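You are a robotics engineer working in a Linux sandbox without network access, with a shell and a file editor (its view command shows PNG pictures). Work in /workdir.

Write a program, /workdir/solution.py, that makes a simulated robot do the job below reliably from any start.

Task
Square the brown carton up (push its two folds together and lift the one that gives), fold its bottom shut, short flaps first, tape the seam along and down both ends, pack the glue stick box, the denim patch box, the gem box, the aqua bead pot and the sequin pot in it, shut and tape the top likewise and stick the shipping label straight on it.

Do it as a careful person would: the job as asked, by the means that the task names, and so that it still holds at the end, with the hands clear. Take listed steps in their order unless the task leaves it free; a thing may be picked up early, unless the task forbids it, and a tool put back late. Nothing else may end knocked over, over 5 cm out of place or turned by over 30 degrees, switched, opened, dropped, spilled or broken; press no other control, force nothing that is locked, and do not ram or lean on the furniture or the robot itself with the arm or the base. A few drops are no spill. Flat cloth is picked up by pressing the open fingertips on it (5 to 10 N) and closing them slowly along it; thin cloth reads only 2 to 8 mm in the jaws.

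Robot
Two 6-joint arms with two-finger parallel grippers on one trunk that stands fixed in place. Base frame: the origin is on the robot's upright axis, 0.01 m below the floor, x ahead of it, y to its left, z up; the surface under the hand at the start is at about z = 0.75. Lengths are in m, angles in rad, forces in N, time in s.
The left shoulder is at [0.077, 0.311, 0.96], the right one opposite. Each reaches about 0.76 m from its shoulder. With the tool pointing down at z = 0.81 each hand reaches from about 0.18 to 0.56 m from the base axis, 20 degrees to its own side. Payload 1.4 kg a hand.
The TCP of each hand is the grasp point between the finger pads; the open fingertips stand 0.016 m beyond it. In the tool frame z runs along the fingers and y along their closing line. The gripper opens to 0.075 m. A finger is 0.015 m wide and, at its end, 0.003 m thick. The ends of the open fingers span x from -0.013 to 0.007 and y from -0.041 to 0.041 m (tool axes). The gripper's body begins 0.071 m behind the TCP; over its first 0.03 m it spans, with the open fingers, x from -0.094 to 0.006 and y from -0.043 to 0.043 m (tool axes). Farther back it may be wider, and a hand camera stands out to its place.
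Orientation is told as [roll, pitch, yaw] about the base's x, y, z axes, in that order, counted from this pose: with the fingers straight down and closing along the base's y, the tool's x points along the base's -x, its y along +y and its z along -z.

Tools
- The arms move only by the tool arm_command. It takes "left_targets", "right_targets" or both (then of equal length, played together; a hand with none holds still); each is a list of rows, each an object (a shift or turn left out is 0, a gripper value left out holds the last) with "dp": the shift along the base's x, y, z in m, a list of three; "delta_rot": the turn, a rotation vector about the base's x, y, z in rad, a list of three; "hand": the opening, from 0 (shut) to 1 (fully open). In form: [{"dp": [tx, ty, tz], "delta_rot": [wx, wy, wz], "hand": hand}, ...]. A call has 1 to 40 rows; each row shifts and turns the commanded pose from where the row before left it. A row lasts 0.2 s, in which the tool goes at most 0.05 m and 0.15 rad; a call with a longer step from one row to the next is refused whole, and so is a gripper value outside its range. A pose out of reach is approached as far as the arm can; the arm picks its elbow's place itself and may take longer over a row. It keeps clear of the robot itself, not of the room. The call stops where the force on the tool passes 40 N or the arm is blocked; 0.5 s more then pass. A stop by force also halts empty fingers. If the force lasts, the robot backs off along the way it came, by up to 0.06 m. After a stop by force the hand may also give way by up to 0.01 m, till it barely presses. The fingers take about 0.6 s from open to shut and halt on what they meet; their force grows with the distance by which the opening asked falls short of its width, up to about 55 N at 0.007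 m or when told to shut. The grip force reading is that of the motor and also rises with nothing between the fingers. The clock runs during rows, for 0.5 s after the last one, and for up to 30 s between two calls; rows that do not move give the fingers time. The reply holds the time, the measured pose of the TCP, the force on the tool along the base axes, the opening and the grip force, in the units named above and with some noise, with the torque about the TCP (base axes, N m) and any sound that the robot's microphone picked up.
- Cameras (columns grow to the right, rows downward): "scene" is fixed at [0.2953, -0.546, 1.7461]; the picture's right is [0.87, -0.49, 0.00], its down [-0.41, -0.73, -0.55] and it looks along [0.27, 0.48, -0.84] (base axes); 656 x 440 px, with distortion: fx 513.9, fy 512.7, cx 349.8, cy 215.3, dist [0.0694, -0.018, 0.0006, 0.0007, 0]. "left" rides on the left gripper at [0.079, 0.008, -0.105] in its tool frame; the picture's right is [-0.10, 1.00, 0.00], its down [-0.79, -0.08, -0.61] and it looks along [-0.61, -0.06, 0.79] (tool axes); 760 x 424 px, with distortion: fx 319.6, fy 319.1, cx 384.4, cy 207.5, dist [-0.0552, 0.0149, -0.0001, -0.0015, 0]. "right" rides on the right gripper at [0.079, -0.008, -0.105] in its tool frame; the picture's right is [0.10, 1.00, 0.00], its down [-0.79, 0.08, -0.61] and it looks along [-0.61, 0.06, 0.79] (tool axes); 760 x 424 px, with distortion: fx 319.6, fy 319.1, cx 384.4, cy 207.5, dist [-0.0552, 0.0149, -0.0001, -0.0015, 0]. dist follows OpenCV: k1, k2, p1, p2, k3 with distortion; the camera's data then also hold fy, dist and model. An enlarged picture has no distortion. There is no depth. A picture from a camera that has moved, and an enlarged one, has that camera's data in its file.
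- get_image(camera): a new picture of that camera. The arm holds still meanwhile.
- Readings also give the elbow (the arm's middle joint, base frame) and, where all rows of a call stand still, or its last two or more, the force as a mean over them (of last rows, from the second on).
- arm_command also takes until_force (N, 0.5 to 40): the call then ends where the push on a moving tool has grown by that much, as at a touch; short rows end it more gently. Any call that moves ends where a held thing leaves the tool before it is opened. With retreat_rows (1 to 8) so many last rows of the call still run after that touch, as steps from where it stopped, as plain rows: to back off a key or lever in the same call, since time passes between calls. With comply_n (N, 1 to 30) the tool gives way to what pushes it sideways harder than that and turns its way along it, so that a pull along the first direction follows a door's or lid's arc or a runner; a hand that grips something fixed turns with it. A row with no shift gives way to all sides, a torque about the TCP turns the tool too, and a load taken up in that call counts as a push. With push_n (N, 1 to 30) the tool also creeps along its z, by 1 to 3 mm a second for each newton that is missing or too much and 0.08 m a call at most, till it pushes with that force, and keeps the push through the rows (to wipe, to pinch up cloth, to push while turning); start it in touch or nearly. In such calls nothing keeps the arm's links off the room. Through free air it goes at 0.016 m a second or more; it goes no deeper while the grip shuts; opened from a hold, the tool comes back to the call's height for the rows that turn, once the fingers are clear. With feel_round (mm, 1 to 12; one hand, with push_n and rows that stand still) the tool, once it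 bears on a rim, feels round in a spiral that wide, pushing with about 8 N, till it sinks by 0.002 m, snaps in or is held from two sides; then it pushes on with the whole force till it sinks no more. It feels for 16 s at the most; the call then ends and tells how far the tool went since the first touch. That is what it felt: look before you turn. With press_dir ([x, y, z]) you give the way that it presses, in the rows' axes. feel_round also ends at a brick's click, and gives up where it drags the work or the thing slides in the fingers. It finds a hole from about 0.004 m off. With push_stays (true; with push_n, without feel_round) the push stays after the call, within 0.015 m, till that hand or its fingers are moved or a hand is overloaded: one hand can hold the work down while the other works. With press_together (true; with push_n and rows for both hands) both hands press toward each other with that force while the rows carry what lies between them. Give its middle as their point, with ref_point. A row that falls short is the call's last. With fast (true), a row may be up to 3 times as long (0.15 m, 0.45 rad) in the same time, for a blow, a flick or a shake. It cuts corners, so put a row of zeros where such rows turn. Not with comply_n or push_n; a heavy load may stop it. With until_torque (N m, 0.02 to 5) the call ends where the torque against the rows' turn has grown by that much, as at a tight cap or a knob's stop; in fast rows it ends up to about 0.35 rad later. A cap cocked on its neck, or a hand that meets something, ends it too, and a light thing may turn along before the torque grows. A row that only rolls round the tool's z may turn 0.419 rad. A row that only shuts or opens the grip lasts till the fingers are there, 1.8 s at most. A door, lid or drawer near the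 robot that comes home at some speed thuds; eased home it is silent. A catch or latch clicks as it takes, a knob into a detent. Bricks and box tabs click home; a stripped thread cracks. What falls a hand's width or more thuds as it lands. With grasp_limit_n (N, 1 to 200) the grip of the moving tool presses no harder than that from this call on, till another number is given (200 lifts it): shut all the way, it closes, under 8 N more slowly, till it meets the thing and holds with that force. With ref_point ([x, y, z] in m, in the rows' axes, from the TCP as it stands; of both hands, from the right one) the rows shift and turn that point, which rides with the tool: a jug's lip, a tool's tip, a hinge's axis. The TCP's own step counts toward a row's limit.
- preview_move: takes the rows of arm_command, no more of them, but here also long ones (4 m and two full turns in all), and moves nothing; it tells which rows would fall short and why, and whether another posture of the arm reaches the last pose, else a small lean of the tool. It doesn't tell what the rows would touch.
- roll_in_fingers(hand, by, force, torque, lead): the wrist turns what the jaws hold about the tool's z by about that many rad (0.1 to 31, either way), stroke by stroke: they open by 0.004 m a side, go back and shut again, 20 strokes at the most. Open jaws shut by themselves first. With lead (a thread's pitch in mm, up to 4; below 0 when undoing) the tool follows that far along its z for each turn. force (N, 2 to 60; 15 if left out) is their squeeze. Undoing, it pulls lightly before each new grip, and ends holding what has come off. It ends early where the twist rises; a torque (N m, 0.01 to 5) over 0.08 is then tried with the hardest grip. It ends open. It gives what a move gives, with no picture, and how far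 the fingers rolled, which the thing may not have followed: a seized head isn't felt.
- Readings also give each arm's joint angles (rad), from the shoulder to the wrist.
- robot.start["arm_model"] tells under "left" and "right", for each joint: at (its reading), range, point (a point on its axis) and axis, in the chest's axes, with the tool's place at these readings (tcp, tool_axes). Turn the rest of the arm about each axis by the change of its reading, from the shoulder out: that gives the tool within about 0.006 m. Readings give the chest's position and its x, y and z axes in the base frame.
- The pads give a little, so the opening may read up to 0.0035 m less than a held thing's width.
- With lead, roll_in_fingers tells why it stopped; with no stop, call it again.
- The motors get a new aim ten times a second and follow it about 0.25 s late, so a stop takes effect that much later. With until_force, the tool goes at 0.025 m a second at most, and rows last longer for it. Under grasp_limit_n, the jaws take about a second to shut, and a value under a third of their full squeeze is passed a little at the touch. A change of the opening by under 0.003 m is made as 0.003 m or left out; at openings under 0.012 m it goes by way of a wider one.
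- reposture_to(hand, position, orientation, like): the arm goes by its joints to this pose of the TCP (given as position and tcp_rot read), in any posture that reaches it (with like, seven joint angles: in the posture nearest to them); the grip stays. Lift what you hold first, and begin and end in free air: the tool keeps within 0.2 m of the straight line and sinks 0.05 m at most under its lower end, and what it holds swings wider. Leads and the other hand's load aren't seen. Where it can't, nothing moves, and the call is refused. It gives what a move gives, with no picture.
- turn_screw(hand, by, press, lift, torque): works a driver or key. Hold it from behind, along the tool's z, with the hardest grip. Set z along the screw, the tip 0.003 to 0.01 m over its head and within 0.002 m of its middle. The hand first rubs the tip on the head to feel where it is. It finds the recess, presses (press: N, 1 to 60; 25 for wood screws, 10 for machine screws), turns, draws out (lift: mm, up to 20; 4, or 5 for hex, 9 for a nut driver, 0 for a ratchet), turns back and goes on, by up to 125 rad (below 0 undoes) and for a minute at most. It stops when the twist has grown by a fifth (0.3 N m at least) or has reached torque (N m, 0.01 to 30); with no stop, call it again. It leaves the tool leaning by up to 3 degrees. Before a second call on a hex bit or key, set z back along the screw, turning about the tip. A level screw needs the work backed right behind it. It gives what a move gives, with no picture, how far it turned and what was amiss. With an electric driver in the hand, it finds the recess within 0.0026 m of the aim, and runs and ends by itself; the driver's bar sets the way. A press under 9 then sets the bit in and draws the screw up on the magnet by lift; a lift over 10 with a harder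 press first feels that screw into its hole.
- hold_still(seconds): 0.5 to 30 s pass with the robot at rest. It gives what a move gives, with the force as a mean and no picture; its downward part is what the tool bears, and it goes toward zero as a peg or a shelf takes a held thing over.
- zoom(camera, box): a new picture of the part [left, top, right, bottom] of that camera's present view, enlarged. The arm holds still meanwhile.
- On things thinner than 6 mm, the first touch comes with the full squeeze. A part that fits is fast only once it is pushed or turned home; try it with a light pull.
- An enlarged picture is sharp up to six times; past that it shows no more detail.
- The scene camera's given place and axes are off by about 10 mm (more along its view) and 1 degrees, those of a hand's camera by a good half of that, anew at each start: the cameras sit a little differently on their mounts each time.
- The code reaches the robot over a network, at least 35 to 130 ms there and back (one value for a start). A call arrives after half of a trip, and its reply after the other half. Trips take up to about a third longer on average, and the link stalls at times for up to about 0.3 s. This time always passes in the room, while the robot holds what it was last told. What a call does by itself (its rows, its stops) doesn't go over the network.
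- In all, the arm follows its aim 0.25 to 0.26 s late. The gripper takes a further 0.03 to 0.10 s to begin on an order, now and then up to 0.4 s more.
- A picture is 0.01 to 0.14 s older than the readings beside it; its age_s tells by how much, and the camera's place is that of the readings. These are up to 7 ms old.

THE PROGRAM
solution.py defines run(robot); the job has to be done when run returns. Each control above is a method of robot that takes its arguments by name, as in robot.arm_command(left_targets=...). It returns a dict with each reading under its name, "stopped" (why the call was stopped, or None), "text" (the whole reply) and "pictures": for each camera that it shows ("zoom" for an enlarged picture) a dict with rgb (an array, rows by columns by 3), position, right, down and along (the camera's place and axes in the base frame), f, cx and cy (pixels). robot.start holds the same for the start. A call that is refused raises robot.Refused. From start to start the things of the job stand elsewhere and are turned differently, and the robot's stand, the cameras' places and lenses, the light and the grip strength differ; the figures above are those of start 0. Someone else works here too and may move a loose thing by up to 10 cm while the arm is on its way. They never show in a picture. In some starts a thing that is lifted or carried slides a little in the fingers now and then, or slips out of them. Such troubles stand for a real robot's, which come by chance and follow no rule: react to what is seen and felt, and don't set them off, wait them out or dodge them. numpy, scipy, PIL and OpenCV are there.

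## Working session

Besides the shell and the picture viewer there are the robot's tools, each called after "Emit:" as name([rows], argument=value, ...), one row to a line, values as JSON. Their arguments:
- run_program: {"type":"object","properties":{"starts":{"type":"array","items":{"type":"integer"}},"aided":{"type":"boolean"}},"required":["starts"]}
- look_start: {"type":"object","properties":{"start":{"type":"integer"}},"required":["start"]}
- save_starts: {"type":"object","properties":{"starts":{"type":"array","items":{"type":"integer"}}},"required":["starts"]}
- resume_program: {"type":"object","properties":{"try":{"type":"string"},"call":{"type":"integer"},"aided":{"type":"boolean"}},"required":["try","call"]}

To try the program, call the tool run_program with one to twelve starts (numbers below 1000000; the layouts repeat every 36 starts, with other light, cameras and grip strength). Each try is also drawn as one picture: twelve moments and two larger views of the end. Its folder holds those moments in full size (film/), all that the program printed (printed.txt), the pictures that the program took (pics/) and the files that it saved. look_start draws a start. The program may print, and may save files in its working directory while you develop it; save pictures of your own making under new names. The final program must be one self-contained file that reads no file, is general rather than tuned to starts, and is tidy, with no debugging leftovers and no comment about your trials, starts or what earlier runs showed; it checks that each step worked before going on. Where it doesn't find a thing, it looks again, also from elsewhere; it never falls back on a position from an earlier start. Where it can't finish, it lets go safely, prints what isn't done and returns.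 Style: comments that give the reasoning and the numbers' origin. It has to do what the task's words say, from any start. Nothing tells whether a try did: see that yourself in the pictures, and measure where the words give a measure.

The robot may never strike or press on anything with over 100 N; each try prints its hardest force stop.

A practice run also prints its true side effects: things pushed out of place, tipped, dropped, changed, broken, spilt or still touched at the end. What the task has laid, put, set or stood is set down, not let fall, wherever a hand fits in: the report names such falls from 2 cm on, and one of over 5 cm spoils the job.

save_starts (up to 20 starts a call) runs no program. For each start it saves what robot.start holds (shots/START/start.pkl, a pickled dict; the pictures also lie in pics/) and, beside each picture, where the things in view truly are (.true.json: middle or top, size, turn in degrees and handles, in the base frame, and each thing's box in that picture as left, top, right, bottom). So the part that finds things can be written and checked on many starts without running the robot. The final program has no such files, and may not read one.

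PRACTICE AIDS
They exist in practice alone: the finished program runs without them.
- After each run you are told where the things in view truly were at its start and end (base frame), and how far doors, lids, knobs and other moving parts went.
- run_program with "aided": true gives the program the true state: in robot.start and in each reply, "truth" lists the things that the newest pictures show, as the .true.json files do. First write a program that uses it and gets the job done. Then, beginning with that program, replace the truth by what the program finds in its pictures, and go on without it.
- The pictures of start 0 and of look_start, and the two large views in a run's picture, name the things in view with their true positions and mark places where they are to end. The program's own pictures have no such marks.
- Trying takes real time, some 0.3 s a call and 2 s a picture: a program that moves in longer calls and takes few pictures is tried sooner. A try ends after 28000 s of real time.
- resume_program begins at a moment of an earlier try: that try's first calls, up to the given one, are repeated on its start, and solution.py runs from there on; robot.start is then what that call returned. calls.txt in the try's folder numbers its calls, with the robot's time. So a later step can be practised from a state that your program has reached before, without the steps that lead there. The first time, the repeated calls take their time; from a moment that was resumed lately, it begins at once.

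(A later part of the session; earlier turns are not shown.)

```bash
cd /workdir; cat dev/k50_bench.py dev/k70_carton.py
```

```text
# ----------------------------------------------------------------------------
# The bench: what is known about the table, and moves that respect it
# ----------------------------------------------------------------------------
REST = {side: Pose((0.27, -MIRROR[side] * 0.46, 1.02), down(0, 15 * DEG)) for side in SIDES}


class Bench:
    def __init__(self, robot):
        self.robot, self.arms = robot, Arms(robot)
        self.mounts = {side: read_pose(robot.start, side).inv() @ camera_pose(robot.start["pictures"][side], side) for side in SIDES}
        self.mount_errors, self.gains = dict.fromkeys(SIDES, Pose()), {}
        self.table, self.carton = 0.75, None
        self.places = {}  # pose of each thing in SHAPES that stands on the table
        # Until the table has been surveyed, all that is low over it or far back counts as taken.
        self.clutter = Boxes.spanning((0.15, 1.2, -1, 1, 0.7, 0.845), (0.56, 1.2, -1, 1, 0.7, 1.05))
        self.edge = Pose()  # on the table's front edge, x pointing across the table
        self.load = {side: NO_BALLS for side in SIDES}
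        self.gun_home, self.packed, self.lost_at = None, [], None
        self.held = {}  # for each loaded hand: the thing's name, its pose in the hand and the place that it came from

    def supposing(self, **changes):
        other = copy.copy(self)
        vars(other).update(changes)
        return other

    def without(self, thing):
        return self.supposing(places={name: place for name, place in self.places.items() if name != thing})

    def view(self, side):
        picture = self.robot.get_image(camera=side)["pictures"][side]
        reading = {side: camera_pose(picture, side) @ self.mounts[side].inv()}
        view = View(picture, side, {k: self.arms.joints(k, reading.get(k)) for k in SIDES}, {k: self.arms.opening(k) for k in SIDES},
                    self.mounts[side] @ self.mount_errors[side])
        if side in self.gains:
            name_colours(view, self.gains[side])
        return view

    def views(self, *sides):
        self.wait(0.5)  # a picture is up to 0.14 s older than its readings, so the arms have to be at rest
        return [self.view(side) for side in sides or SIDES]

    def look(self, at, eyes, distance):
        """Views of a point, each hand's from about the direction that `eyes` gives for it."""
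        azimuth, elevation, far, roll = grid(np.arange(0, 360, 20) * DEG, np.arange(15, 90, 10) * DEG, (0.8, 1, 1.2), np.arange(-180, 180, 20) * DEG)
        out = vec(np.cos(azimuth) * np.cos(elevation), np.sin(azimuth) * np.cos(elevation), np.sin(elevation))
        # The point is to show above the fingers, which fill much of the picture's lower half.
        cameras = Pose(at + out * distance * far[:, None], axes(-out, np.cross(EZ, out)) @ rot(EZ, roll) @ rot(EX, -0.2))
        options = {}
        for side, eye in eyes.items():
            tools = cameras @ (self.mounts[side] @ self.mount_errors[side]).inv()
            detour = length(arm_posture(side, tools)[0] - arm_posture(side, self.arms.aim[side])[0])
            options[side] = tools[:, None], (10 * (1 - out @ unit(eye)) + 10 * (far - 1) ** 2 + 0.15 * detour
                                             + excess(self.obstacles().distance(tools.p), 0.09, -0.02))
        openings = {side: self.arms.width[side] if len(self.load[side]) else FULL_OPENING for side in eyes}
        self.travel(step_of(self.choose("look at the work", options, openings), 0), openings)
        return self.views(*eyes)

    def slab(self):
        return Boxes.spanning((0.15, 1.2, -1, 1, self.table - 0.1, self.table))

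    def things(self, names):
        return sum((SHAPES[name].at(self.places[name]) for name in names if name in self.places), Boxes())

    def obstacles(self):
        return self.clutter + self.things(self.places) + self.slab() + (self.carton.boxes() if self.carton else Boxes())

    def balls(self, side, pose=None, opening=None):
        q = arm_posture(side, self.arms.aim[side] if pose is None else pose)[0]
        return np.column_stack(arm_balls(side, q, self.arms.width[side] if opening is None else opening, self.load[side]))

    def weigh(self, options, openings, cartons=None, touched=(CARTON,), alone=False):
        """Score and plan: the best stroke for each hand in `options` (strokes and their costs), the hands keeping clear of each other.

        `cartons` lists the carton's boxes step by step, and `touched` names what the fingertips may meet.
        With `alone`, the other hand will be out of the way.
        """
        steps = range(next(iter(options.values()))[0].shape[1])
        work, avoid = self.slab() + self.things(touched), self.clutter + self.things(set(self.places) - set(touched))
        scenes = [(avoid, work + boxes) if CARTON in touched else (avoid + boxes, work) for boxes in cartons or [self.carton.boxes()] * len(steps)]

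        def best(side, others):
            spaces = [Space(side, *scenes[k], others[k], openings[side], self.load[side]) for k in steps]
            index, score = best_stroke(spaces, *options[side])
            return options[side][0][index], score

        plans = []
        for first in options:
            second = OTHER[first]
            stroke, score = best(first, [NO_BALLS if alone or second in options else self.balls(second)] * len(steps))
            plans.append((score, {first: stroke}))
            if second in options:
                answer, more = best(second, [self.balls(first, pose, openings[first]) for pose in stroke])
                plans[-1] = score + more, {first: stroke, second: answer}
        return min(plans, key=lambda scored: scored[0])

    def decide(self, what, plans):
        score, plan = min(plans, key=lambda scored: scored[0])
        if score >= HOPELESS:
            raise Failed(f"there is no way to {what}")
        return plan

    def choose(self, what, *args, **kwargs):
        return self.decide(what, [self.weigh(*args, **kwargs)])

    def travel(self, goals, widths=None):
        """Bring the hands to their goals through free air, one after the other."""
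        for side, goal in goals.items():
            width = (widths or {}).get(side, self.arms.width[side])
            space = Space(side, Boxes(), Boxes(), self.balls(OTHER[side]), max(width, self.arms.width[side]), self.load[side])
            if OTHER[side] in list(goals)[1:] and space.spare(arm_posture(side, goal)[0]) < 0.01:
                self.rest(OTHER[side])
            space.avoid, space.arm = self.obstacles(), self.balls(OTHER[side])
            for _ in range(2):
                stopped = self.arms.move({side: space.route(self.arms.aim[side], goal)}, {side: width})
                self.check_hold(side)
                if not stopped and length(self.arms.pose(side).p - goal.p) < 0.01:
                    break
                self.arms.anchor(side)
            if stopped:
                raise Failed(f"the {side} hand was stopped on its way: {stopped}")

    def check_hold(self, side):
        """Jaws that have lost what they held run shut."""
        if side in self.held and self.arms.opening(side) < 0.015:
            self.lost_at = self.arms.aim[side].p
            raise Failed(f"the {self.forget_hold(side)} is no longer in the {side} hand")

    def note_hold(self, side, name, pose, origin):
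        self.held[side], self.load[side] = (name, pose, origin), SHAPES[name].at(pose).balls()
        if name == GUN:
            self.arms.burden[side], self.arms.point[side] = (GUN_WEIGHT, pose @ GUN_CENTRE), pose @ ROLLER

    def forget_hold(self, side):
        self.load[side], self.arms.burden[side], self.arms.point[side] = NO_BALLS, (0.0, ZERO), TIP
        return self.held.pop(side)[0]

    def take(self, side, name, at, width, force):
        """From just above it, grip a thing where it is `width` wide, and lift it."""
        self.arms.move({side: self.arms.aim[side].toward(at, 0.4)}, speed=0.06)
        self.arms.settle(side)
        require(not self.arms.move({side: at}, speed=0.05), f"the hand met something on its way to the {name}")
        self.arms.stay({side: 0}, rows=1, grasp_limit_n=force)
        require(abs(self.arms.opening(side) - width) < 0.005, f"the jaws missed the {name}")
        origin = self.places.pop(name)
        self.note_hold(side, name, at.inv() @ origin, origin)
        self.arms.move({side: at.shifted(0.045 * EZ)}, speed=0.06)
        self.check_hold(side)

    def set_down(self, side, place):
        at = place @ self.held[side][1].inv()
        self.travel({side: at.shifted(0.04 * EZ)})
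        self.arms.move({side: at}, speed=0.05)
        self.places[self.forget_hold(side)] = place
        self.arms.stay(push={side: ZERO}, rows=2)
        self.arms.stay({side: self.arms.opening(side) + 0.025}, rows=1)
        self.arms.move({side: at @ Pose(-0.06 * EZ)}, speed=0.1)

    def withdraw(self, side):
        """Draw a hand straight away from whatever it is at, upward or backward."""
        here = self.arms.aim[side]
        ways = unit(vec(*grid(*[(-1, 0, 1)] * 3)) + 0.6 * (EZ - here.R[:, 2]))
        strokes = here.shifted(ways[:, None] * vec(0.02, 0.04, 0.06)[:, None])
        space = Space(side, self.obstacles(), Boxes(), self.balls(OTHER[side]), self.arms.opening(side), self.load[side])
        q, room = arm_posture(side, strokes)
        if space.spare(arm_posture(side, here)[0]) < 0.005:
            merit = np.minimum(space.spare(q), 0.01).mean(1) + np.minimum(room.min(1), 0) + 0.005 * ways @ (EZ - here.R[:, 2])
            self.arms.move({side: strokes[merit.argmax()]}, speed=0.06)

    def rest(self, *sides):
        self.travel({side: REST[side] for side in sides or SIDES})

    def wait(self, seconds):
        for part in np.diff(np.linspace(0, seconds, int(seconds // 30) + 2)):
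            self.arms.reply = self.robot.hold_still(seconds=float(part))


def step_of(plan, index):
    return {side: stroke[index] for side, stroke in plan.items()}


# Joint angles in degrees, mirrored for the two arms. Between them the views cover the whole table, and
# they show the well-textured back of the room with each joint near both ends of its travel.
SURVEY = DEG * np.array([
    (-40, -10, 95, 65, 75, -60), (-30, 0, 85, 75, 95, -75), (30, 0, 80, 75, 80, -15), (20, 20, 55, 75, 80, -15),
    (25, 10, 65, 75, 95, 55), (25, -5, 95, 70, 80, 60), (5, 0, 105, 70, 20, 55), (-40, 0, 150, 70, 15, 35),
    (-40, -20, 155, -10, 25, -45), (-35, -15, 150, -35, 65, -40), (50, -15, 150, -15, 130, 10),
    (30, 10, 160, -65, 120, -100), (45, -20, 125, 60, 145, -95), (0, -10, 100, 60, 130, 0)])


def calibrate(bench):
    """Look round with both hands and measure the errors of their readings. Returns the corrected views and the features seen."""
    arms, views = bench.arms, []

    def assume(errors):
        for side, error in zip(SIDES, errors):
            arms.sent[side] = arms.sent[side].shifted(error[12:] - ROOT_SHIFT[side])
            JOINT_ZERO[side], bench.mount_errors[side], ROOT_SHIFT[side] = error[:6], nudge(error[6:12]), error[12:]
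            arms.aim[side] = arms.pose(side)

    assume(np.zeros((2, len(ARM_ERROR))))
    bench.rest()
    for q in SURVEY:
        bench.travel({side: tool_pose(side, q) for side in SIDES}, dict.fromkeys(SIDES, 0))
        views += bench.views()
    errors, features = adjust_bundle(views, bench.mounts)
    assume(errors)
    for view in views:
        view.joints = {side: q + JOINT_ZERO[side] for side, q in view.joints.items()}
        view.pose = tool_pose(view.side, view.joints[view.side]) @ bench.mounts[view.side] @ bench.mount_errors[view.side]
    return views, features


# ----------------------------------------------------------------------------
# Squaring the carton up, carrying it and turning it over
# ----------------------------------------------------------------------------
# The right fingertip's way round the right wall's lower crease: corner angle (degrees), radius and distance outside
# the wall; the squeeze between the two folds (N); and the share of the left hand's leaning away and following that is done.
UNFOLDING = np.array([(2, 0.17, 0.01, 3, 0), (2, 0.17, 0.01, 20, 0), (6, 0.17, 0.01, 21, 0), (14, 0.169, 0.012, 20, 0),
                      (30, 0.165, 0.012, 9, 0), (50, 0.163, 0.011, 4, 0.2), (70, 0.159, 0.009, 2, 0.5), (90, 0.155, 0.006, 1, 0.8),
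                      (110, 0.155, 0.006, 1, 1), (124, 0.155, 0.006, 1, 1), (135, 0.155, 0.006, 1, 1)])
SET_TIME = 50  # s; a crease keeps 0.6 of the angle that it was bent to, and two thirds if it is held there so long
PINCH_FORCE = 7.0
FLAP_OPENING, FLAP_GRIP = 0.04, 25.0


def plan_unfolding(bench, follow):
    """The left tip follows by that much, to get room for leaning away from the left wall as it comes over."""
    carton = bench.carton
    rows = UNFOLDING[UNFOLDING[:, 0] * DEG > carton.corner - 8 * DEG]
    angle, radius, outside, squeeze, done = np.vstack([rows[:1], rows[:1], rows]).T
    angle, done = angle * DEG, done - done[0]
    apart, above = np.zeros((2, len(angle)))
    apart[:2], above[0] = 0.014, 0.05
    fold = carton.pose @ Pose(vec(0, LONG / 2 - follow * done, -CARD))
    right = vec(0, -LONG - apart, CARD + above) + apply(rot(-EX, angle), vec(0, -radius, -outside))
    along, across = fold.R[0].T[:2]
    # The right fingers lean over their fold and the left ones away from theirs, so that it is the right fold that rises.
    cost = tilt(ATTITUDES) ** 2 + 3 * dot(ATTITUDES[..., 1], along) ** 2
    to_go = 62 * DEG - np.arctan2(-ATTITUDES[..., 2] @ across, -ATTITUDES[:, 2, 2])
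    left = Pose(fold @ vec(0, 0.004 + apart, above + 0.004 * done), rot(-along, to_go[:, None] * done / done[-1]) @ ATTITUDES[:, None])
    options = {LEFT: (left @ Pose(-TIP), cost + excess(overhang(ATTITUDES, -across), -0.17, 0.05)),
               RIGHT: (Pose(fold @ right, ATTITUDES[:, None]) @ Pose(-TIP), cost + ((overhang(ATTITUDES, across) - 0.15) / 0.05) ** 2)}
    # Beyond 115 degrees the left wall may lean on the left hand: that takes about 1 N.
    states = [carton.changed(carton.pose @ Pose(-follow * share * EY), min(a, 115 * DEG)) for a, share in zip(angle, done)]
    score, plan = bench.weigh(options, dict.fromkeys(SIDES, 0), [state.boxes() for state in states], touched=(CARTON, BOARD))
    return score + (follow / 0.1) ** 2, (plan, squeeze, states[-1].sheared(np.pi / 2))


def square_up(bench):
    """Push the two folds together, lift the right one, and take it well past square, since the creases spring back."""
    arms = bench.arms
    if bench.carton.corner > 78 * DEG:
        return

    def plans(bench=bench):
        return [plan_unfolding(bench, follow) for follow in (0, 0.04, 0.08)]

    def rate(bench):
        return min(score for score, _ in plans(bench))

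    if rate(bench) > 3:
        bring_carton(bench, None, rate, lambda x, y, yaw: ((x - 0.44) / 0.06) ** 2 + ((y + 0.08) / 0.1) ** 2 + ((yaw - 10) / 20) ** 2)
    plan, squeeze, squared = approach(bench, CARTON, "square the carton up", plans, 0)
    flat, across = bench.carton, bench.carton.pose.R[:, 1]
    arms.settle(*SIDES, tolerance=0.003, tries=2)
    arms.move(step_of(plan, 1), speed=0.06)
    for k, force in list(enumerate(squeeze))[2:]:
        push = {LEFT: -force * across - (2 + force / 5) * (force > 1) * EZ, RIGHT: force * across}
        if force > squeeze[k - 1]:
            arms.stay(push=push, rows=6)
        else:
            arms.move(step_of(plan, k), speed=0.06, push=push)
        behind = [(arms.pose(side).p - arms.aim[side].p) @ across for side in SIDES]
        require(behind[0] - behind[1] < 0.032, "neither fold gives")
    bench.carton = squared
    bench.wait(SET_TIME)
    arms.move({RIGHT: [*plan[RIGHT][-2:-4:-1], plan[RIGHT][-4].shifted(-0.07 * across)]}, speed=0.08, push=dict.fromkeys(SIDES, ZERO))
    arms.move({LEFT: plan[LEFT][-1].shifted(0.025 * across + 0.04 * EZ)}, speed=0.08)
    find_carton(bench, squared.sheared(50 * DEG), flat)
    require(bench.carton.corner > 78 * DEG, "the carton does not stay square")


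def upright(x, y, yaw, end):
    """The pose of the carton's middle when it stands with `end` up. At yaw 0 a long wall faces the robot."""
    return Pose(vec(x, y, 0), rot(EZ, yaw) @ rot(EY, np.pi / 2 if end == BOTTOM else -np.pi / 2))


def crowding(bench, points, gap):
    """The cost of the carton, given by points all over it, having less than `gap` to the other things."""
    return excess((bench.clutter + bench.things(bench.places)).distance(points).min(-1), gap, -gap / 2)


def footing(bench, middle):
    """The cost of the carton's middle being near the table's front edge."""
    return excess((bench.edge.inv() @ middle)[..., 0], 0.1, -0.035)


def flap_grips(width):
    """Ways to take a flap in the jaws, in the flap's frame, and their costs."""
    across, slant, face = grid(np.linspace(-1, 1, 5), np.arange(-60, 61, 10) * DEG, (-1, 1))
    grips = Pose(vec(FLAP - 0.022, across * (width / 2 - 0.038), 0), rot(EZ, slant) @ axes(-EX, face[:, None] * EY))
    return grips, 0.5 * slant**2 + 0.2 * across**2


def plan_carries(bench, goal, cost, end):
    """Scored plans for taking the carton to `goal` by an open flap at `end`, just clear of the table."""
    carton = bench.carton
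    states = ([carton] * 2 + [carton.put(carton.middle.toward(goal, share), bench.table + 0.016) for share in np.linspace(0, 1, 5)]
              + [carton.put(goal, bench.table)] * 2)
    way, boxes = stacked([state.pose for state in states]), [state.boxes() for state in states]
    points = (way @ carton.pose.inv())[:, None] @ boxes[0].balls()[:, :3]
    cost = cost + crowding(bench, points[3:], 0.014).max() + crowding(bench, points[-1], 0.025) + footing(bench, goal.p)
    grips, costs = flap_grips(vec(LONG, SHORT, LONG, SHORT)[:, None])
    is_open = np.broadcast_to(carton.flaps[end, :, None] < 25 * DEG, grips.shape)
    grips = (carton.pose.inv() @ carton.flap_frames()[end, :, None] @ grips[None].shifted(vec((0.05, 0), 0, 0)[:, None, None]))[:, is_open]
    strokes = way @ grips[np.r_[0, [1] * (len(way) - 2), 0], np.arange(grips.shape[1])[:, None]]
    # The pads hold little twist, so the weight must not have a long lever about their closing line.
    lever = np.abs(dot(np.cross(stacked([state.middle for state in states]).p - strokes.p, EZ), strokes.R[..., 1])).max(1)
    plans = [bench.weigh({side: (strokes, cost + np.resize(costs, len(strokes)) + excess(lever, 0.03, 0.025))}, {side: FLAP_OPENING}, boxes, (), True) for side in SIDES]
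    return [(score, (plan, states[-1])) for score, plan in plans]


def grip_flaps(bench, plan):
    """Slip the jaws over the flaps' edges and shut them. The card reads 3 mm."""
    bench.arms.settle(*plan, tolerance=0.004, tries=2)
    bench.arms.move(step_of(plan, 1), speed=0.06)
    bench.arms.stay(dict.fromkeys(plan, 0), rows=1, grasp_limit_n=FLAP_GRIP)
    require(all(0.0015 < bench.arms.opening(side) < 0.007 for side in plan), "the jaws missed the flap")


def carry_by_flap(bench, goals, end):
    """Set the carton's middle at the best of the `goals` (poses with their costs)."""
    arms = bench.arms
    plan, carried = approach(bench, CARTON, "carry the carton", lambda: sum((plan_carries(bench, *goal, end) for goal in goals), []), FLAP_OPENING)
    (side, stroke), = plan.items()
    grip_flaps(bench, plan)
    before, bench.carton = bench.carton, carried
    arms.move({side: stroke[2:-1]}, speed=0.1)
    arms.stay({side: FLAP_OPENING}, rows=1)
    arms.move({side: arms.aim[side] @ stroke[-2].inv() @ stroke[-1]}, speed=0.1)
    find_carton(bench, before)


def plan_slide(bench, goal, cost):
    carton = bench.carton
    states = [carton.put(carton.middle.toward(goal, share), bench.table) for share in (0, 0, 0.33, 0.67, 1, 1)]
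    way, shape = stacked([state.middle for state in states]), carton.boxes().at(carton.middle.inv())
    points = way[:, None] @ shape.balls()[:, :3]
    cost = cost + crowding(bench, points[2:], 0.014).max() + footing(bench, goal.p)
    off, options = vec(1, 0, 0, 0, 0, 1)[:, None], {}
    left = way.R[..., 1] * np.sign(way.R[:, 1, 1].mean())
    for side, out in zip(SIDES, (left, -left)):
        tips = vec(*way.p.T[:2], bench.table + 0.004) + out * (shape.corners()[..., 1].max() + 0.016 * off) + 0.05 * off * EZ
        options[side] = (Pose(tips, ATTITUDES[:, None]) @ Pose(-TIP),
                         cost / 2 + tilt(ATTITUDES) ** 2 + excess(overhang(ATTITUDES[:, None], -out[:, None]).min(1), -0.4, -0.2))
    score, plan = bench.weigh(options, dict.fromkeys(SIDES, 0), [state.boxes() for state in states], (CARTON, BOARD))
    return score, (plan, left, states[-1])


def slide_carton(bench, goals):
    """Slide the carton to the best of the `goals`, between two fingertips low on its ends."""
    arms = bench.arms
    plan, left, slid = approach(bench, CARTON, "slide the carton", lambda: [plan_slide(bench, *goal) for goal in goals], 0)
    arms.settle(*SIDES, tolerance=0.004, tries=2)
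    arms.move({side: plan[side][0].shifted(-0.05 * EZ) for side in SIDES}, speed=0.06)
    before, bench.carton = bench.carton, slid
    for k in range(1, len(left) - 1):
        arms.move(step_of(plan, k), speed=0.04, push={side: MIRROR[side] * 3 * left[k] - EZ for side in SIDES})
    arms.move({side: plan[side][-1].shifted(-0.045 * EZ) for side in SIDES}, speed=0.04, push=dict.fromkeys(SIDES, ZERO))
    arms.move(step_of(plan, -1), speed=0.08)
    find_carton(bench, before)


def choose_site(bench, posture, rate, wish):
    """The best place for the carton, and its score. `rate` scores the work there, and sites near `wish` are tried first."""
    x, y, yaw = grid(np.arange(0.34, 0.55, 0.02), np.arange(-0.24, 0.15, 0.02), np.arange(-28, 64, 7) * DEG)
    sites = planar(x, y, 0, yaw)
    points = sites[:, None] @ bench.carton.put(posture, bench.table).boxes().balls(0.03)[:, :3]
    costs = wish(x, y, yaw / DEG) + crowding(bench, points, 0.035) + footing(bench, sites.p)
    best = (HOPELESS, None, None)
    for _ in range(25):
        k = costs.argmin()
        if costs[k] + 2.5 > best[0]:
            break
        score = rate(bench.supposing(carton=bench.carton.put(sites[k] @ posture, bench.table)))
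        best = min(best, (costs[k] + score, sites[k] @ posture, score), key=lambda scored: scored[0])
        costs += min(score, 4) * np.exp(-(length(vec(x - x[k], y - y[k], 0.15 * (yaw - yaw[k]))) / 0.03) ** 2)
    require(best[1] is not None, "there is no room for the carton")
    return best[1:]


def rate_standing_up(bench, end):
    goals = [upright(*bench.carton.middle.p[:2], yaw, end) for yaw in np.arange(0, 360, 30) * DEG]
    return min(score for goal in goals for score, _ in plan_carries(bench, goal, 0, end))


def bring_carton(bench, end, rate, wish):
    """Get the carton to where the work ahead can be done: carried by a flap with `end` up, or if that is None, slid as it is."""
    if end not in (None, bench.carton.up) and rate_standing_up(bench, end) > 3:
        bring_carton(bench, None, lambda there: rate_standing_up(there, end), lambda x, y, yaw: ((x - 0.46) / 0.06) ** 2 + ((y + 0.04) / 0.1) ** 2 + ((yaw - 21) / 20) ** 2)
    middle = bench.carton.middle
    posture = Pose(R=rot(EZ, np.arctan(middle.R[0, 1] / middle.R[1, 1])) @ middle.R) if end is None else upright(0, 0, 0, end)
    site, score = choose_site(bench, posture, rate, wish)
    # What the wrist can't do in one go is done by way of another pose, the less readily the more often.
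    for detour in (1.5, 3, 6, 12, None):
        if end in (None, bench.carton.up) and rate(bench) + footing(bench, bench.carton.middle.p) < score + footing(bench, site.p) + (detour or 12) ** 0.7:
            return
        require(detour, "the carton can't be brought to where the hands reach it")
        if end is None:
            slide_carton(bench, [(site, 0), (bench.carton.middle.toward(site, 0.5), detour)])
        else:
            carry_by_flap(bench, [(site.turned(turn * EZ).shifted(shift), 0.3 * abs(wrap(turn, np.pi)) + detour * (abs(wrap(turn, np.pi)) + length(shift) > 0.01))
                                  for turn in np.arange(0, 360, 30) * DEG for shift in (ZERO, 0.05 * EX, -0.05 * EY)], end)


def plan_roll(bench, wall, shift, turn):
    """Scored plan for rolling the upturned carton onto a long `wall`, to end shifted and turned about the vertical."""
    carton, start = bench.carton, bench.carton.middle
    way_round = 1 if wall == BACK_WALL else -1
    shape, axis = carton.boxes().at(start.inv()), start.R[:, 1] * way_round
    edge, hinge = vec(HINGE[0] + FLAP, 0, way_round * (SHORT / 2 + CARD)), vec(-0.022, 0, -way_round * 0.06)
    end = carton.put(start.turned(axis * np.pi / 2).turned(turn * EZ).shifted(shift), bench.table).middle
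    # Held there, it hangs tipped by some 30 degrees. Once it is well past the dead point of 43, its edge slides back.
    early = end.shifted(-0.055 * end.R[:, 0])
    landing = early.turned(np.outer(vec(-60, -40, -19) * DEG, rot(EZ, turn) @ axis), early @ edge)
    hanging = start.turned(30 * DEG * axis, start @ hinge)
    hanging = hanging.shifted((bench.table + 0.025 - (hanging @ edge)[2]) * EZ)
    way = stacked([start, start, hanging, landing[0].shifted(0.025 * EZ), *landing, end, end])
    cost = (crowding(bench, way[2:, None] @ shape.balls()[:, :3], 0.025).max() + footing(bench, early @ edge + 0.05 * EX)
            + footing(bench, end.p) + turn**2)
    gaps = np.r_[0.035, np.zeros(len(way) - 2), 0.035]
    turned = rot(EZ, turn * (np.arange(len(way)) > 2) * vec(0, 0.5, 1)[:, None, None]) @ ATTITUDES[:, None]
    turned = turned.reshape(-1, len(way), 3, 3)
    options, inward = {}, {}
    for side, short in carton.left_to_right(SHORT_WALLS).items():
        out = 1 if short == LEFT_WALL else -1
        inward[side] = -out * way.R[..., 1]
        tips = Pose(way @ (hinge + out * vec(0, LONG / 2 + CARD + gaps, 0)), turned)
        options[side] = tips @ Pose(-TIP), cost / 2 + 3 * (1 - dot(turned[..., 2], inward[side]).min(-1))
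    score, plan = bench.weigh(options, dict.fromkeys(SIDES, 0), [shape.at(pose) for pose in way])
    lying = carton.put(end, bench.table)
    if score < HOPELESS:  # from there it has to be stood up by a flap
        score += min(rate_standing_up(bench.supposing(carton=lying), TOP), 3)
    return score, (plan, inward, lying)


def roll_over(bench):
    """Two shut fingertips on the short walls make a hinge, by which the carton is rolled over its lower edge."""
    arms = bench.arms
    if bench.carton.up != BOTTOM:
        return

    def plans():
        middle, yaw = bench.carton.middle.p, bench.carton.lid.yaw - np.pi / 2
        far = max(LONG_WALLS, key=lambda wall: bench.carton.walls().p[wall, 0])
        return [plan_roll(bench, far, vec(x - middle[0], y, 0), to * DEG - yaw) for x, y, to in zip(*grid((0.45, 0.5), (-0.03, 0.02), (0, 25)))]

    plan, inward, lying = approach(bench, CARTON, "turn the carton over", plans, 0)
    arms.settle(*SIDES, tolerance=0.004, tries=2)
    arms.move(step_of(plan, 1), speed=0.04)
    before, bench.carton = bench.carton, lying
    for k in range(1, len(plan[LEFT]) - 1):
        arms.move(step_of(plan, k), speed=0.05, push={side: PINCH_FORCE * inward[side][k] for side in SIDES})
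    arms.stay(push=dict.fromkeys(SIDES, ZERO), rows=3)
    arms.move(step_of(plan, -1), speed=0.06)
    find_carton(bench, before)
    require(bench.carton.up != BOTTOM, "the carton fell back")
```

```bash
cd /workdir; cat dev/k60_eyes.py dev/k65_find.py
```

```text
# ----------------------------------------------------------------------------
# Finding things: colours tell where a thing roughly is, its outline where exactly
# ----------------------------------------------------------------------------
TABLE_RGB = vec(125, 160, 142)  # every camera is balanced so that the table top looks like this
HIDDEN, MIXED, DARK, WHITE, TABLETOP, GREEN, BROWN, ORANGE, YELLOW, RED, PINK, PURPLE, BLUE = 2 ** np.arange(13)
# Ranges of hue (degrees), saturation and value.
COLOURS = {DARK: (0, 360, 0, 0.42, 0, 0.45), WHITE: (0, 360, 0, 0.14, 0.55, 9), TABLETOP: (115, 185, 0.12, 0.4, 0.22, 9),
           GREEN: (95, 180, 0.45, 1, 0.12, 9), BROWN: (17, 48, 0.18, 0.68, 0.15, 9), ORANGE: (19, 48, 0.68, 1, 0.15, 9),
           YELLOW: (42, 64, 0.45, 1, 0.3, 9), RED: (349, 376, 0.35, 1, 0.15, 9), PINK: (314, 349, 0.25, 1, 0.2, 9),
           PURPLE: (258, 314, 0.35, 1, 0.12, 9), BLUE: (195, 250, 0.42, 1, 0.12, 9)}
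CARDBOARD = BROWN | ORANGE
PLAN_CELL = 0.005


def all_but(colours):
    return ~(colours | MIXED | HIDDEN)


def sample(image, pixels, default):
    """What an image holds at some pixels; `default` outside it."""
    column, row = np.moveaxis(np.rint(np.clip(pixels, -1, image.shape[1::-1])).astype(int), -1, 0)
    return np.pad(image, [(0, 1)] * 2 + [(0, 0)] * (image.ndim - 2), constant_values=default)[row, column]


def white_balance(views, table):
    """Gains for a camera. The table top is the commonest colour among the less red half of what lies on it."""
    spots = vec(*grid(np.arange(0.33, 0.7, 0.025), np.arange(-0.6, 0.6, 0.025)), table)
    rgb = np.vstack([sample(view.rgb, view.project(spots), 0) for view in views])
    rgb = rgb[rgb.min(1) > 60]
    tint = np.log(rgb[:, ::2] / rgb[:, 1:2])
    alike = length(tint[tint[:, 0] < np.median(tint[:, 0])][::10, None] - tint) < 0.04
    return TABLE_RGB / np.median(rgb[alike[alike.sum(1).argmax()]], 0)


def silhouette(view, parts):
    """The pixels that convex parts cover, each given by its corners."""
    mask = np.zeros(view.rgb.shape[:2], np.uint8)
    for corners in parts:
        ahead = (corners - view.pose.p) @ view.pose.R[:, 2] - 0.02
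        i, j = grid(np.flatnonzero(ahead > 0), np.flatnonzero(ahead <= 0))
        cut = corners[i] + (corners[j] - corners[i]) * (ahead[i] / (ahead[i] - ahead[j]))[:, None]
        if ahead.max() > 0:
            cv2.fillConvexPoly(mask, cv2.convexHull(np.int32(8 * view.project(np.vstack([corners[ahead > 0], cut])))), 1, shift=3)
    return mask > 0


def name_colours(view, gain):
    """Give each pixel one of the COLOURS, or HIDDEN where it shows one of the arms."""
    hue, view.saturation, value = cv2.split(cv2.cvtColor(cv2.GaussianBlur(np.float32(view.rgb * gain / 255), (3, 3), 0.6), cv2.COLOR_RGB2HSV))
    view.colours = np.where(value < 0.15, DARK, MIXED)
    for colour, (h0, h1, s0, s1, v0, v1) in COLOURS.items():
        view.colours[((hue - h0) % 360 <= h1 - h0) & (view.saturation >= s0) & (view.saturation <= s1) & (value >= v0) & (value <= v1)] = colour
    own, other = [np.column_stack(arm_balls(side, view.joints[side], view.openings[side])) for side in (view.side, OTHER[view.side])]
    balls, around = np.vstack([own[:2 * len(FINGER_BALLS) + 4], other]), unit(vec(*grid(*[(-1, 0, 1)] * 3)))
    view.colours[silhouette(view, balls[:, None, :3] + 1.25 * balls[:, None, 3:] * around)] = HIDDEN


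def colours_beside(view, others):
    """A view's colours, with the boxes `others` blanked out."""
    return np.where(silhouette(view, Boxes(others.pose, others.half + 0.004).corners()), HIDDEN, view.colours)


def agreement(views, colours, points, wanted):
    """From 0 to 1: how far the views, the steep ones most, agree that the points show one of the `wanted` colours."""
    seen = np.array([sample(image, view.project(points), HIDDEN) for view, image in zip(views, colours)])
    weight = (seen != HIDDEN) * np.array([0.1 + unit(view.pose.p - points)[..., 2] ** 4 for view in views])
    return (weight * (seen & wanted > 0)).sum(0) / (weight.sum(0) + 0.05)


def search(views, pattern, near, reach, turns, others=Boxes()):
    """The pose, shifted from `near` along the table and turned by one of `turns`, at which a pattern matches best.

    A pattern lists groups of points, each with the colours that it should show.
    """
    colours, steps = [colours_beside(view, others) for view in views], np.arange(-reach, reach, PLAN_CELL)
    cells, scores = near.p + vec(steps[:, None], steps, 0), np.zeros((len(pattern), len(turns), len(steps), len(steps)), np.float32)
    for group, (points, wanted) in zip(scores, pattern):
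        points = apply(near.R, points)
        size, levels = int(length(points[:, :2]).max() / PLAN_CELL) + 2, np.rint(points[:, 2] / 0.025)
        for level in np.unique(levels):
            layer = points[levels == level]
            shown = np.float32(agreement(views, colours, cells + layer[:, 2].mean() * EZ, wanted))
            for score, turn in zip(group, turns):
                stencil = np.zeros((2 * size + 1,) * 2, np.float32)
                np.add.at(stencil, tuple(size + np.rint(apply(rot(EZ, turn), layer).T[:2] / PLAN_CELL).astype(int)), 1 / len(points))
                score += cv2.filter2D(shown, -1, stencil, borderType=cv2.BORDER_CONSTANT)
    turn, *cell = np.unravel_index(ndimage.gaussian_filter((scores + 0.05).prod(0), 0.7).argmax(), scores.shape[1:])
    return Pose(cells[tuple(cell)], rot(EZ, turns[turn]) @ near.R)


def outline(view, parts):
    """Points every few pixels along the outline of convex parts, as shares between two corners, and its outward normals."""
    pixels, (count, each, _) = view.project(parts), parts.shape
    hulls = [each * k + cv2.convexHull(np.float32(pixels[k]), returnPoints=False).ravel() for k in range(count)]
    first, second = np.concatenate(hulls), np.concatenate([np.roll(hull, -1) for hull in hulls])
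    corners, pixels = parts.reshape(-1, 3), pixels.reshape(-1, 2)
    ahead = (corners - view.pose.p) @ view.pose.R[:, 2] > 0.02
    samples = np.minimum(length(pixels[second] - pixels[first]) / 6 + 0.6, 60).astype(int) * (ahead[first] & ahead[second])
    share = np.concatenate([(np.arange(n) + 0.5) / max(n, 1) for n in samples])[:, None]
    first, second = np.repeat(first, samples), np.repeat(second, samples)
    normal = unit(pixels[second] - pixels[first])[:, ::-1] * (1, -1)
    at = view.project(corners[first] * (1 - share) + corners[second] * share)
    keep = ~sample(silhouette(view, parts), at[:, None] + normal[:, None] * vec(2, 5)[:, None], True).any(1)
    return first[keep], second[keep], share[keep], at[keep], normal[keep]


def fit_outline(views, model, spread, inside, outside, others=Boxes(), reaches=(20, 12, 7, 4, 4)):
    """The parameters for which the outline of the parts `model(parameters)` runs between `inside` and `outside` colours.

    Each is expected within about its `spread` of zero. Also returns the share of the outline in sight that fits.
    """
    colours, spread = [colours_beside(view, others) for view in views], np.asarray(spread, float)
    x = np.zeros(len(spread))
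    for reach in reaches:  # pixels
        parts = np.array([model(x + step) for step in np.vstack([0 * x, 1e-3 * np.diag(spread)])])
        corners, steps = parts.reshape(len(parts), -1, 3), np.arange(-reach - 3, reach + 4)
        slopes, misses = [], []
        for view, image in zip(views, colours):
            first, second, share, at, normal = outline(view, parts[0])
            seen = sample(image, at[:, None] + normal[:, None] * steps[:, None], HIDDEN)
            runs = [np.lib.stride_tricks.sliding_window_view(seen & wanted > 0, 3, 1).sum(-1) for wanted in (inside, outside)]
            edge = np.where(np.minimum(runs[0][:, :-4], runs[1][:, 4:]) >= 2, runs[0][:, :-4] + runs[1][:, 4:], -9)
            nearest = (edge - np.abs(steps[3:-3]) / reach).argmax(1)[:, None] - reach
            vote = 4.0**edge * (np.abs(steps[3:-3] - nearest) <= 2)
            miss = np.where(edge.max(1) > 0, vote @ steps[3:-3] / vote.sum(1), 1e3)
            moved = dot(view.project(corners[1:, first] * (1 - share) + corners[1:, second] * share) - at, normal)
            in_sight = (seen[:, reach:reach + 7] != HIDDEN).all(1) | (miss < reach)
            slopes.append(1e3 * moved.T[in_sight])
            misses.append(miss[in_sight])
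        slope, miss, step = np.vstack(slopes), np.concatenate(misses), 0 * x
        for tolerance in np.geomspace(reach, max(reach / 4, 1.5), 5):
            # Neighbouring points err alike, so about ten of them count as one.
            weighted = slope.T * 0.1 / (1 + ((miss - slope @ step) / tolerance) ** 2) ** 2
            step = np.linalg.solve(weighted @ slope + np.eye(len(x)), weighted @ miss - x / spread)
        x = x + step * spread
    return x, (np.abs(miss - slope @ step) < 3).sum() / (len(miss) + 10)


def fit_place(views, parts, near, inside, outside, others=Boxes(), height=0.0003):
    """The pose of a rigid thing that stands on a level surface, which is known within `height`, and how well it fits."""
    def place(x):
        return near.shifted(x[:3]).turned(x[3] * EZ)

    x, quality = fit_outline(views, lambda x: place(x) @ parts, (0.02, 0.02, height, 0.2), inside, outside, others)
    return place(x), quality


def ring(radius, z):
    angles = np.arange(24) * 15 * DEG
    return vec(radius * np.cos(angles), radius * np.sin(angles), np.reshape(z, (-1, 1))).reshape(-1, 3)


def border(long, wide, z):
    square = ring(1, 0)[:, :2]
    return vec(*(square / np.abs(square).max(1, keepdims=True) * (long / 2, wide / 2)).T, z)


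def patch(long, wide, z):
    return vec(*grid(np.linspace(-long, long, 9) / 2, np.linspace(-wide, wide, 7) / 2), z)


def convex(*parts):
    """Convex parts, with their corners repeated so that all have equally many."""
    return np.array([np.resize(part, (max(map(len, parts)), 3)) for part in parts])


# ----------------------------------------------------------------------------
# Finding the things of the job
# ----------------------------------------------------------------------------
def look_of_box(name, colour):
    long, wide, high = ITEM_SIZES[name]
    return (convex(border(0.88 * long, 0.58 * wide, high)), WHITE, all_but(WHITE),
            [(border(long - 0.005, wide - 0.008, high), colour), (patch(0.8 * long, 0.4 * wide, high), WHITE)])


def look_of_pot(name, colour):
    radius, high = ITEM_SIZES[name][0] / 2, ITEM_SIZES[name][2]
    return (convex(ring(radius, (high - 0.008, high)), ring(radius - 0.002, (0, high))), colour | WHITE | DARK, CARDBOARD | TABLETOP,
            [(patch(radius, radius, high), WHITE), (ring(radius / 2, 0.004), colour)])


# What each thing looks like: its telling parts, the colours inside and outside their outline, and a pattern to search for.
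# From afar the glue stick box's thin yellow rim blurs into the board, so it is sought last.
LOOKS = {
    GUN: (convex(ring(0.037, 0.052), GUN_HANDLE.corners()[0]), RED, all_but(RED),
          [(ring(0.022, 0.052), RED), (ring(0.046, 0.052), CARDBOARD), (GUN_HANDLE.pose @ patch(0.11, 0.008, 0), RED)]),
    FEEDER: (convex(LABEL_ON_FEEDER @ LABEL_CORNERS), WHITE, DARK | TABLETOP | BLUE,
             [(LABEL_ON_FEEDER @ border(0.1, 0.062, 0), WHITE), (border(0.11, 0.11, 0.01), DARK | BLUE)]),
    BOARD: (BOARD_SHAPE.corners(), CARDBOARD, TABLETOP, [(border(0.28, 0.17, 0.004), BROWN), (border(0.32, 0.21, 0.004), TABLETOP)]),
    "aqua bead pot": look_of_pot("aqua bead pot", GREEN), "sequin pot": look_of_pot("sequin pot", PURPLE),
    "gem box": look_of_box("gem box", PINK | RED), "denim patch box": look_of_box("denim patch box", BLUE),
    "glue stick box": look_of_box("glue stick box", YELLOW | CARDBOARD)}
GOOD_FIT = 0.45


def locate(bench, name, views, near, reach=None):
    """Note the place of a thing if the views show it: about at the pose `near`, or within `reach` of that point."""
    parts, inside, outside, pattern = LOOKS[name]
    others = bench.carton.boxes() + bench.things(set(bench.places) - {name, BOARD})
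    for _ in range(3 if reach else 1):
        place = search(views, pattern, planar(*near[:2], bench.table + 0.004, 0), reach, np.arange(-180, 180, 10) * DEG, others) if reach else near
        foot = vec(*place.p[:2], bench.table)
        on_board = name in ITEM_SIZES and bench.things([BOARD]).distance(foot) < 0.001
        place, quality = fit_place(views, parts, Pose(foot + on_board * BOARD_HEIGHT * EZ, place.R), inside, outside, others)
        if quality > GOOD_FIT:
            bench.places[name] = place
            return True
        others += SHAPES[name].at(place)  # something that only looks like it
    return False


def locate_flat_carton(bench, views, height):
    """The same for the flat carton, which also tells the table's height if that is known only within `height`."""
    flat, long, wide = Carton(Pose((0, SHORT / 2, CARD))), 2 * (HINGE[0] + FLAP), LONG + SHORT
    pattern = [(patch(long - 0.03, wide - 0.03, 0.008), BROWN), (border(long + 0.03, wide + 0.03, 0), TABLETOP)]
    others = bench.things(bench.places)
    place = search(views, pattern, Pose((0.5, 0, bench.table)), 0.5, np.arange(-90, 90, 5) * DEG, others)
    place, quality = fit_place(views, flat.boxes().corners(), place, CARDBOARD, TABLETOP, others, height)
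    if quality > GOOD_FIT:
        bench.table, bench.carton = place.p[2], flat.changed(place @ flat.pose)
    return quality > GOOD_FIT


def map_table(bench, views, features):
    """The table's front edge, and boxes round all else that is on it."""
    known = bench.carton.boxes() + bench.things(bench.places)
    colours = [colours_beside(view, known) for view in views]
    cells = vec(np.arange(0.1, 0.9, 0.01)[:, None], np.arange(-0.8, 0.8, 0.01), bench.table)
    bare, covered = [agreement(views, colours, cells, wanted) for wanted in (TABLETOP, all_but(TABLETOP))]
    # The edge is the line behind which most of the bare table lies, and least else.
    edges = planar(*grid(np.arange(0.1, 0.4, 0.005), [0], [bench.table], np.arange(-15, 16) * DEG))
    bench.edge = max(edges, key=lambda edge: (bare - covered)[:35][(edge.inv() @ cells[:35])[..., 0] > 0].sum())
    taken = ndimage.binary_opening((bare < 0.1) & (covered > 0.3) & ((bench.edge.inv() @ cells)[..., 0] > 0.02), np.ones((3, 3)))
    # Cloth lies up to 0.09 high. What is taller shows by its features.
    tall = features[(features[:, 2] > bench.table + 0.06) & (length(features - (0.6, 0, bench.table)) < 0.8) & (features[:, 0] > 0.4)]
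    points = np.vstack([cells[taken] + 0.05 * EZ, tall[(length(tall[:, None] - tall) < 0.05).sum(1) > 4]])
    # What is white all along the table's end is a wall.
    white = cells[0, (agreement(views, colours, cells, WHITE | DARK)[25:55] > 0.6).mean(0) > 0.5, 1]
    walls = Boxes.spanning(*[(0, 1.2, *sorted((beyond[np.abs(beyond).argmin()], 2 * beyond[0])), 0, 2)
                             for beyond in (white[white > 0.55], white[white < -0.55]) if len(beyond) > 3])
    points = points[((known + walls).distance(points * (1, 1, 0) + bench.table * EZ) > 0.02) & (points[:, 0] < 0.9)]
    block = np.unique(np.floor((points[:, 1:] - (0, bench.table)) / 0.1), axis=0, return_inverse=True)[1].ravel()
    parts = [points[block == k] for k in np.unique(block)]
    bench.clutter = walls + Boxes.spanning(*[np.c_[part.min(0) - (0.005, 0.01, 0.05), part.max(0) + (0.02, 0.01, 0.04)]
                                             for part in parts if length(part[:, :2]).min() < 0.87])


def survey(bench):
    views, features = calibrate(bench)
    bench.gains = {side: white_balance(views[SIDES.index(side)::2], bench.table) for side in SIDES}
    for view in views:
        name_colours(view, bench.gains[view.side])
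    for turn in (15 * DEG, -15 * DEG, None):
        bench.places, missing = {}, CARTON
        if locate_flat_carton(bench, views, 0.02):
            missing = " and the ".join(name for name in LOOKS if not locate(bench, name, views, (0.5, 0), 0.7))
        if not missing:
            return map_table(bench, views, features)
        require(turn, f"the {missing} can't be seen")
        for q in SURVEY[1:7]:
            bench.travel({side: tool_pose(side, q + (turn, 0, 0, 0, 0, turn)) for side in SIDES})
            views += bench.views()


# Directions from which the hands look at something: first these, and if that isn't enough, the next.
VIEWPOINTS = [{side: vec(x, -MIRROR[side] * y, 1) for side in SIDES} for x, y in ((-0.5, 0.7), (-0.6, 0.15), (0, 1.2))]


def find(bench, name, near):
    """Look for a thing, first near a point and then all over the table."""
    views = []
    for eyes, reach in zip(VIEWPOINTS, (0.2, 0.4, 0.7)):
        sides = [side for side in SIDES if MIRROR[side] * near[1] < reach / 2]
        views += bench.look(vec(*near[:2], bench.table), {side: eyes[side] for side in sides}, 0.36)
        if locate(bench, name, views, near, reach):
            return
    raise Failed(f"the {name} can't be seen")


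def beside_carton(bench):
    """What may be mistaken for cardboard or hide it: the other things, the hands' loads and the wooden floor."""
    floor = Boxes.spanning((-0.5, 0, -1, 1, -0.01, 0)).at(bench.edge)
    loads = [SHAPES[name].at(bench.arms.pose(side) @ pose) for side, (name, pose, _) in bench.held.items()]
    return sum(loads, bench.things(bench.places) + floor)


def fit_carton(bench, views, guess):
    """The carton as the views show it, starting from a guess, and how well that fits."""
    def state(x):
        carton = guess.sheared(guess.corner + x[3])
        return Carton(carton.pose.turned(x[2] * EZ, guess.middle.p).shifted(vec(*x[:2], 0)), carton.corner, guess.flaps + free * x[4:].reshape(2, 4))

    # Flaps that are turned in keep the carton square. Those that it stands on and those that are taped stay as they are.
    shear = 0.3 if guess.flaps.max() < 30 * DEG else 0.03
    free = (guess.flaps != np.pi / 2) & np.array([[guess.up != TOP], [guess.up != BOTTOM]])
    x, quality = fit_outline(views, lambda x: state(x).boxes().corners(), np.r_[0.03, 0.03, 0.25, shear, [0.15] * 8],
                             CARDBOARD, all_but(CARDBOARD), beside_carton(bench), (30, 20, 12, 7, 4, 4))
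    return state(x), quality


def find_carton(bench, *other_guesses):
    """Look at the carton. If it isn't as expected, it may be as one of the other guesses, and shifted and turned."""
    views, guesses = [], (bench.carton, *other_guesses)
    for eyes in VIEWPOINTS:
        views += bench.look(bench.carton.middle.p, {side: eyes[side] for side in SIDES if side not in bench.held}, 0.42)
        fits = [fit_carton(bench, views, bench.carton)]
        for guess in guesses if fits[0][1] < 0.75 else ():
            foot = Pose(vec(*guess.middle.p[:2], bench.table))
            pattern = [(0.97 * (guess.boxes().balls(0.025)[:, :3] - foot.p), CARDBOARD)]
            place = search(views, pattern, foot, 0.35, np.arange(-90, 90, 10) * DEG)
            fits.append(fit_carton(bench, views, guess.changed(place @ foot.inv() @ guess.pose)))
        carton, quality = max(fits, key=lambda fit: fit[1])
        if quality > 0.6:
            bench.carton = carton
            return views
    raise Failed("the carton can't be made out")


def has_moved(bench, name, sides):
    """Look from where the hands are whether a thing is still in its place, and find it again if not."""
    views = bench.views(*sides)
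    if name == CARTON:
        before, (seen, quality) = bench.carton.middle, fit_carton(bench, views, bench.carton)
        if quality > 0.3 and (before.gap(seen.middle) < (0.012, 0.1)).all():
            return False
        find_carton(bench)
        return True
    before = bench.places[name]
    if not locate(bench, name, views, before):
        find(bench, name, before.p)
        return True
    return (before.gap(bench.places[name]) > (0.004, 0.06)).any()


def approach(bench, name, what, make_plans, opening):
    """Choose a plan and bring the hands to its start; anew if the thing has been moved by the time they are there."""
    for look_again in (True, True, False):
        plan, *details = bench.decide(what, make_plans())
        bench.travel({side: REST[side] for side in SIDES if side not in plan})
        bench.travel(step_of(plan, 0), opening if isinstance(opening, dict) else dict.fromkeys(plan, opening))
        if not (look_again and has_moved(bench, name, [side for side in plan if side not in bench.held])):
            return plan, *details
```

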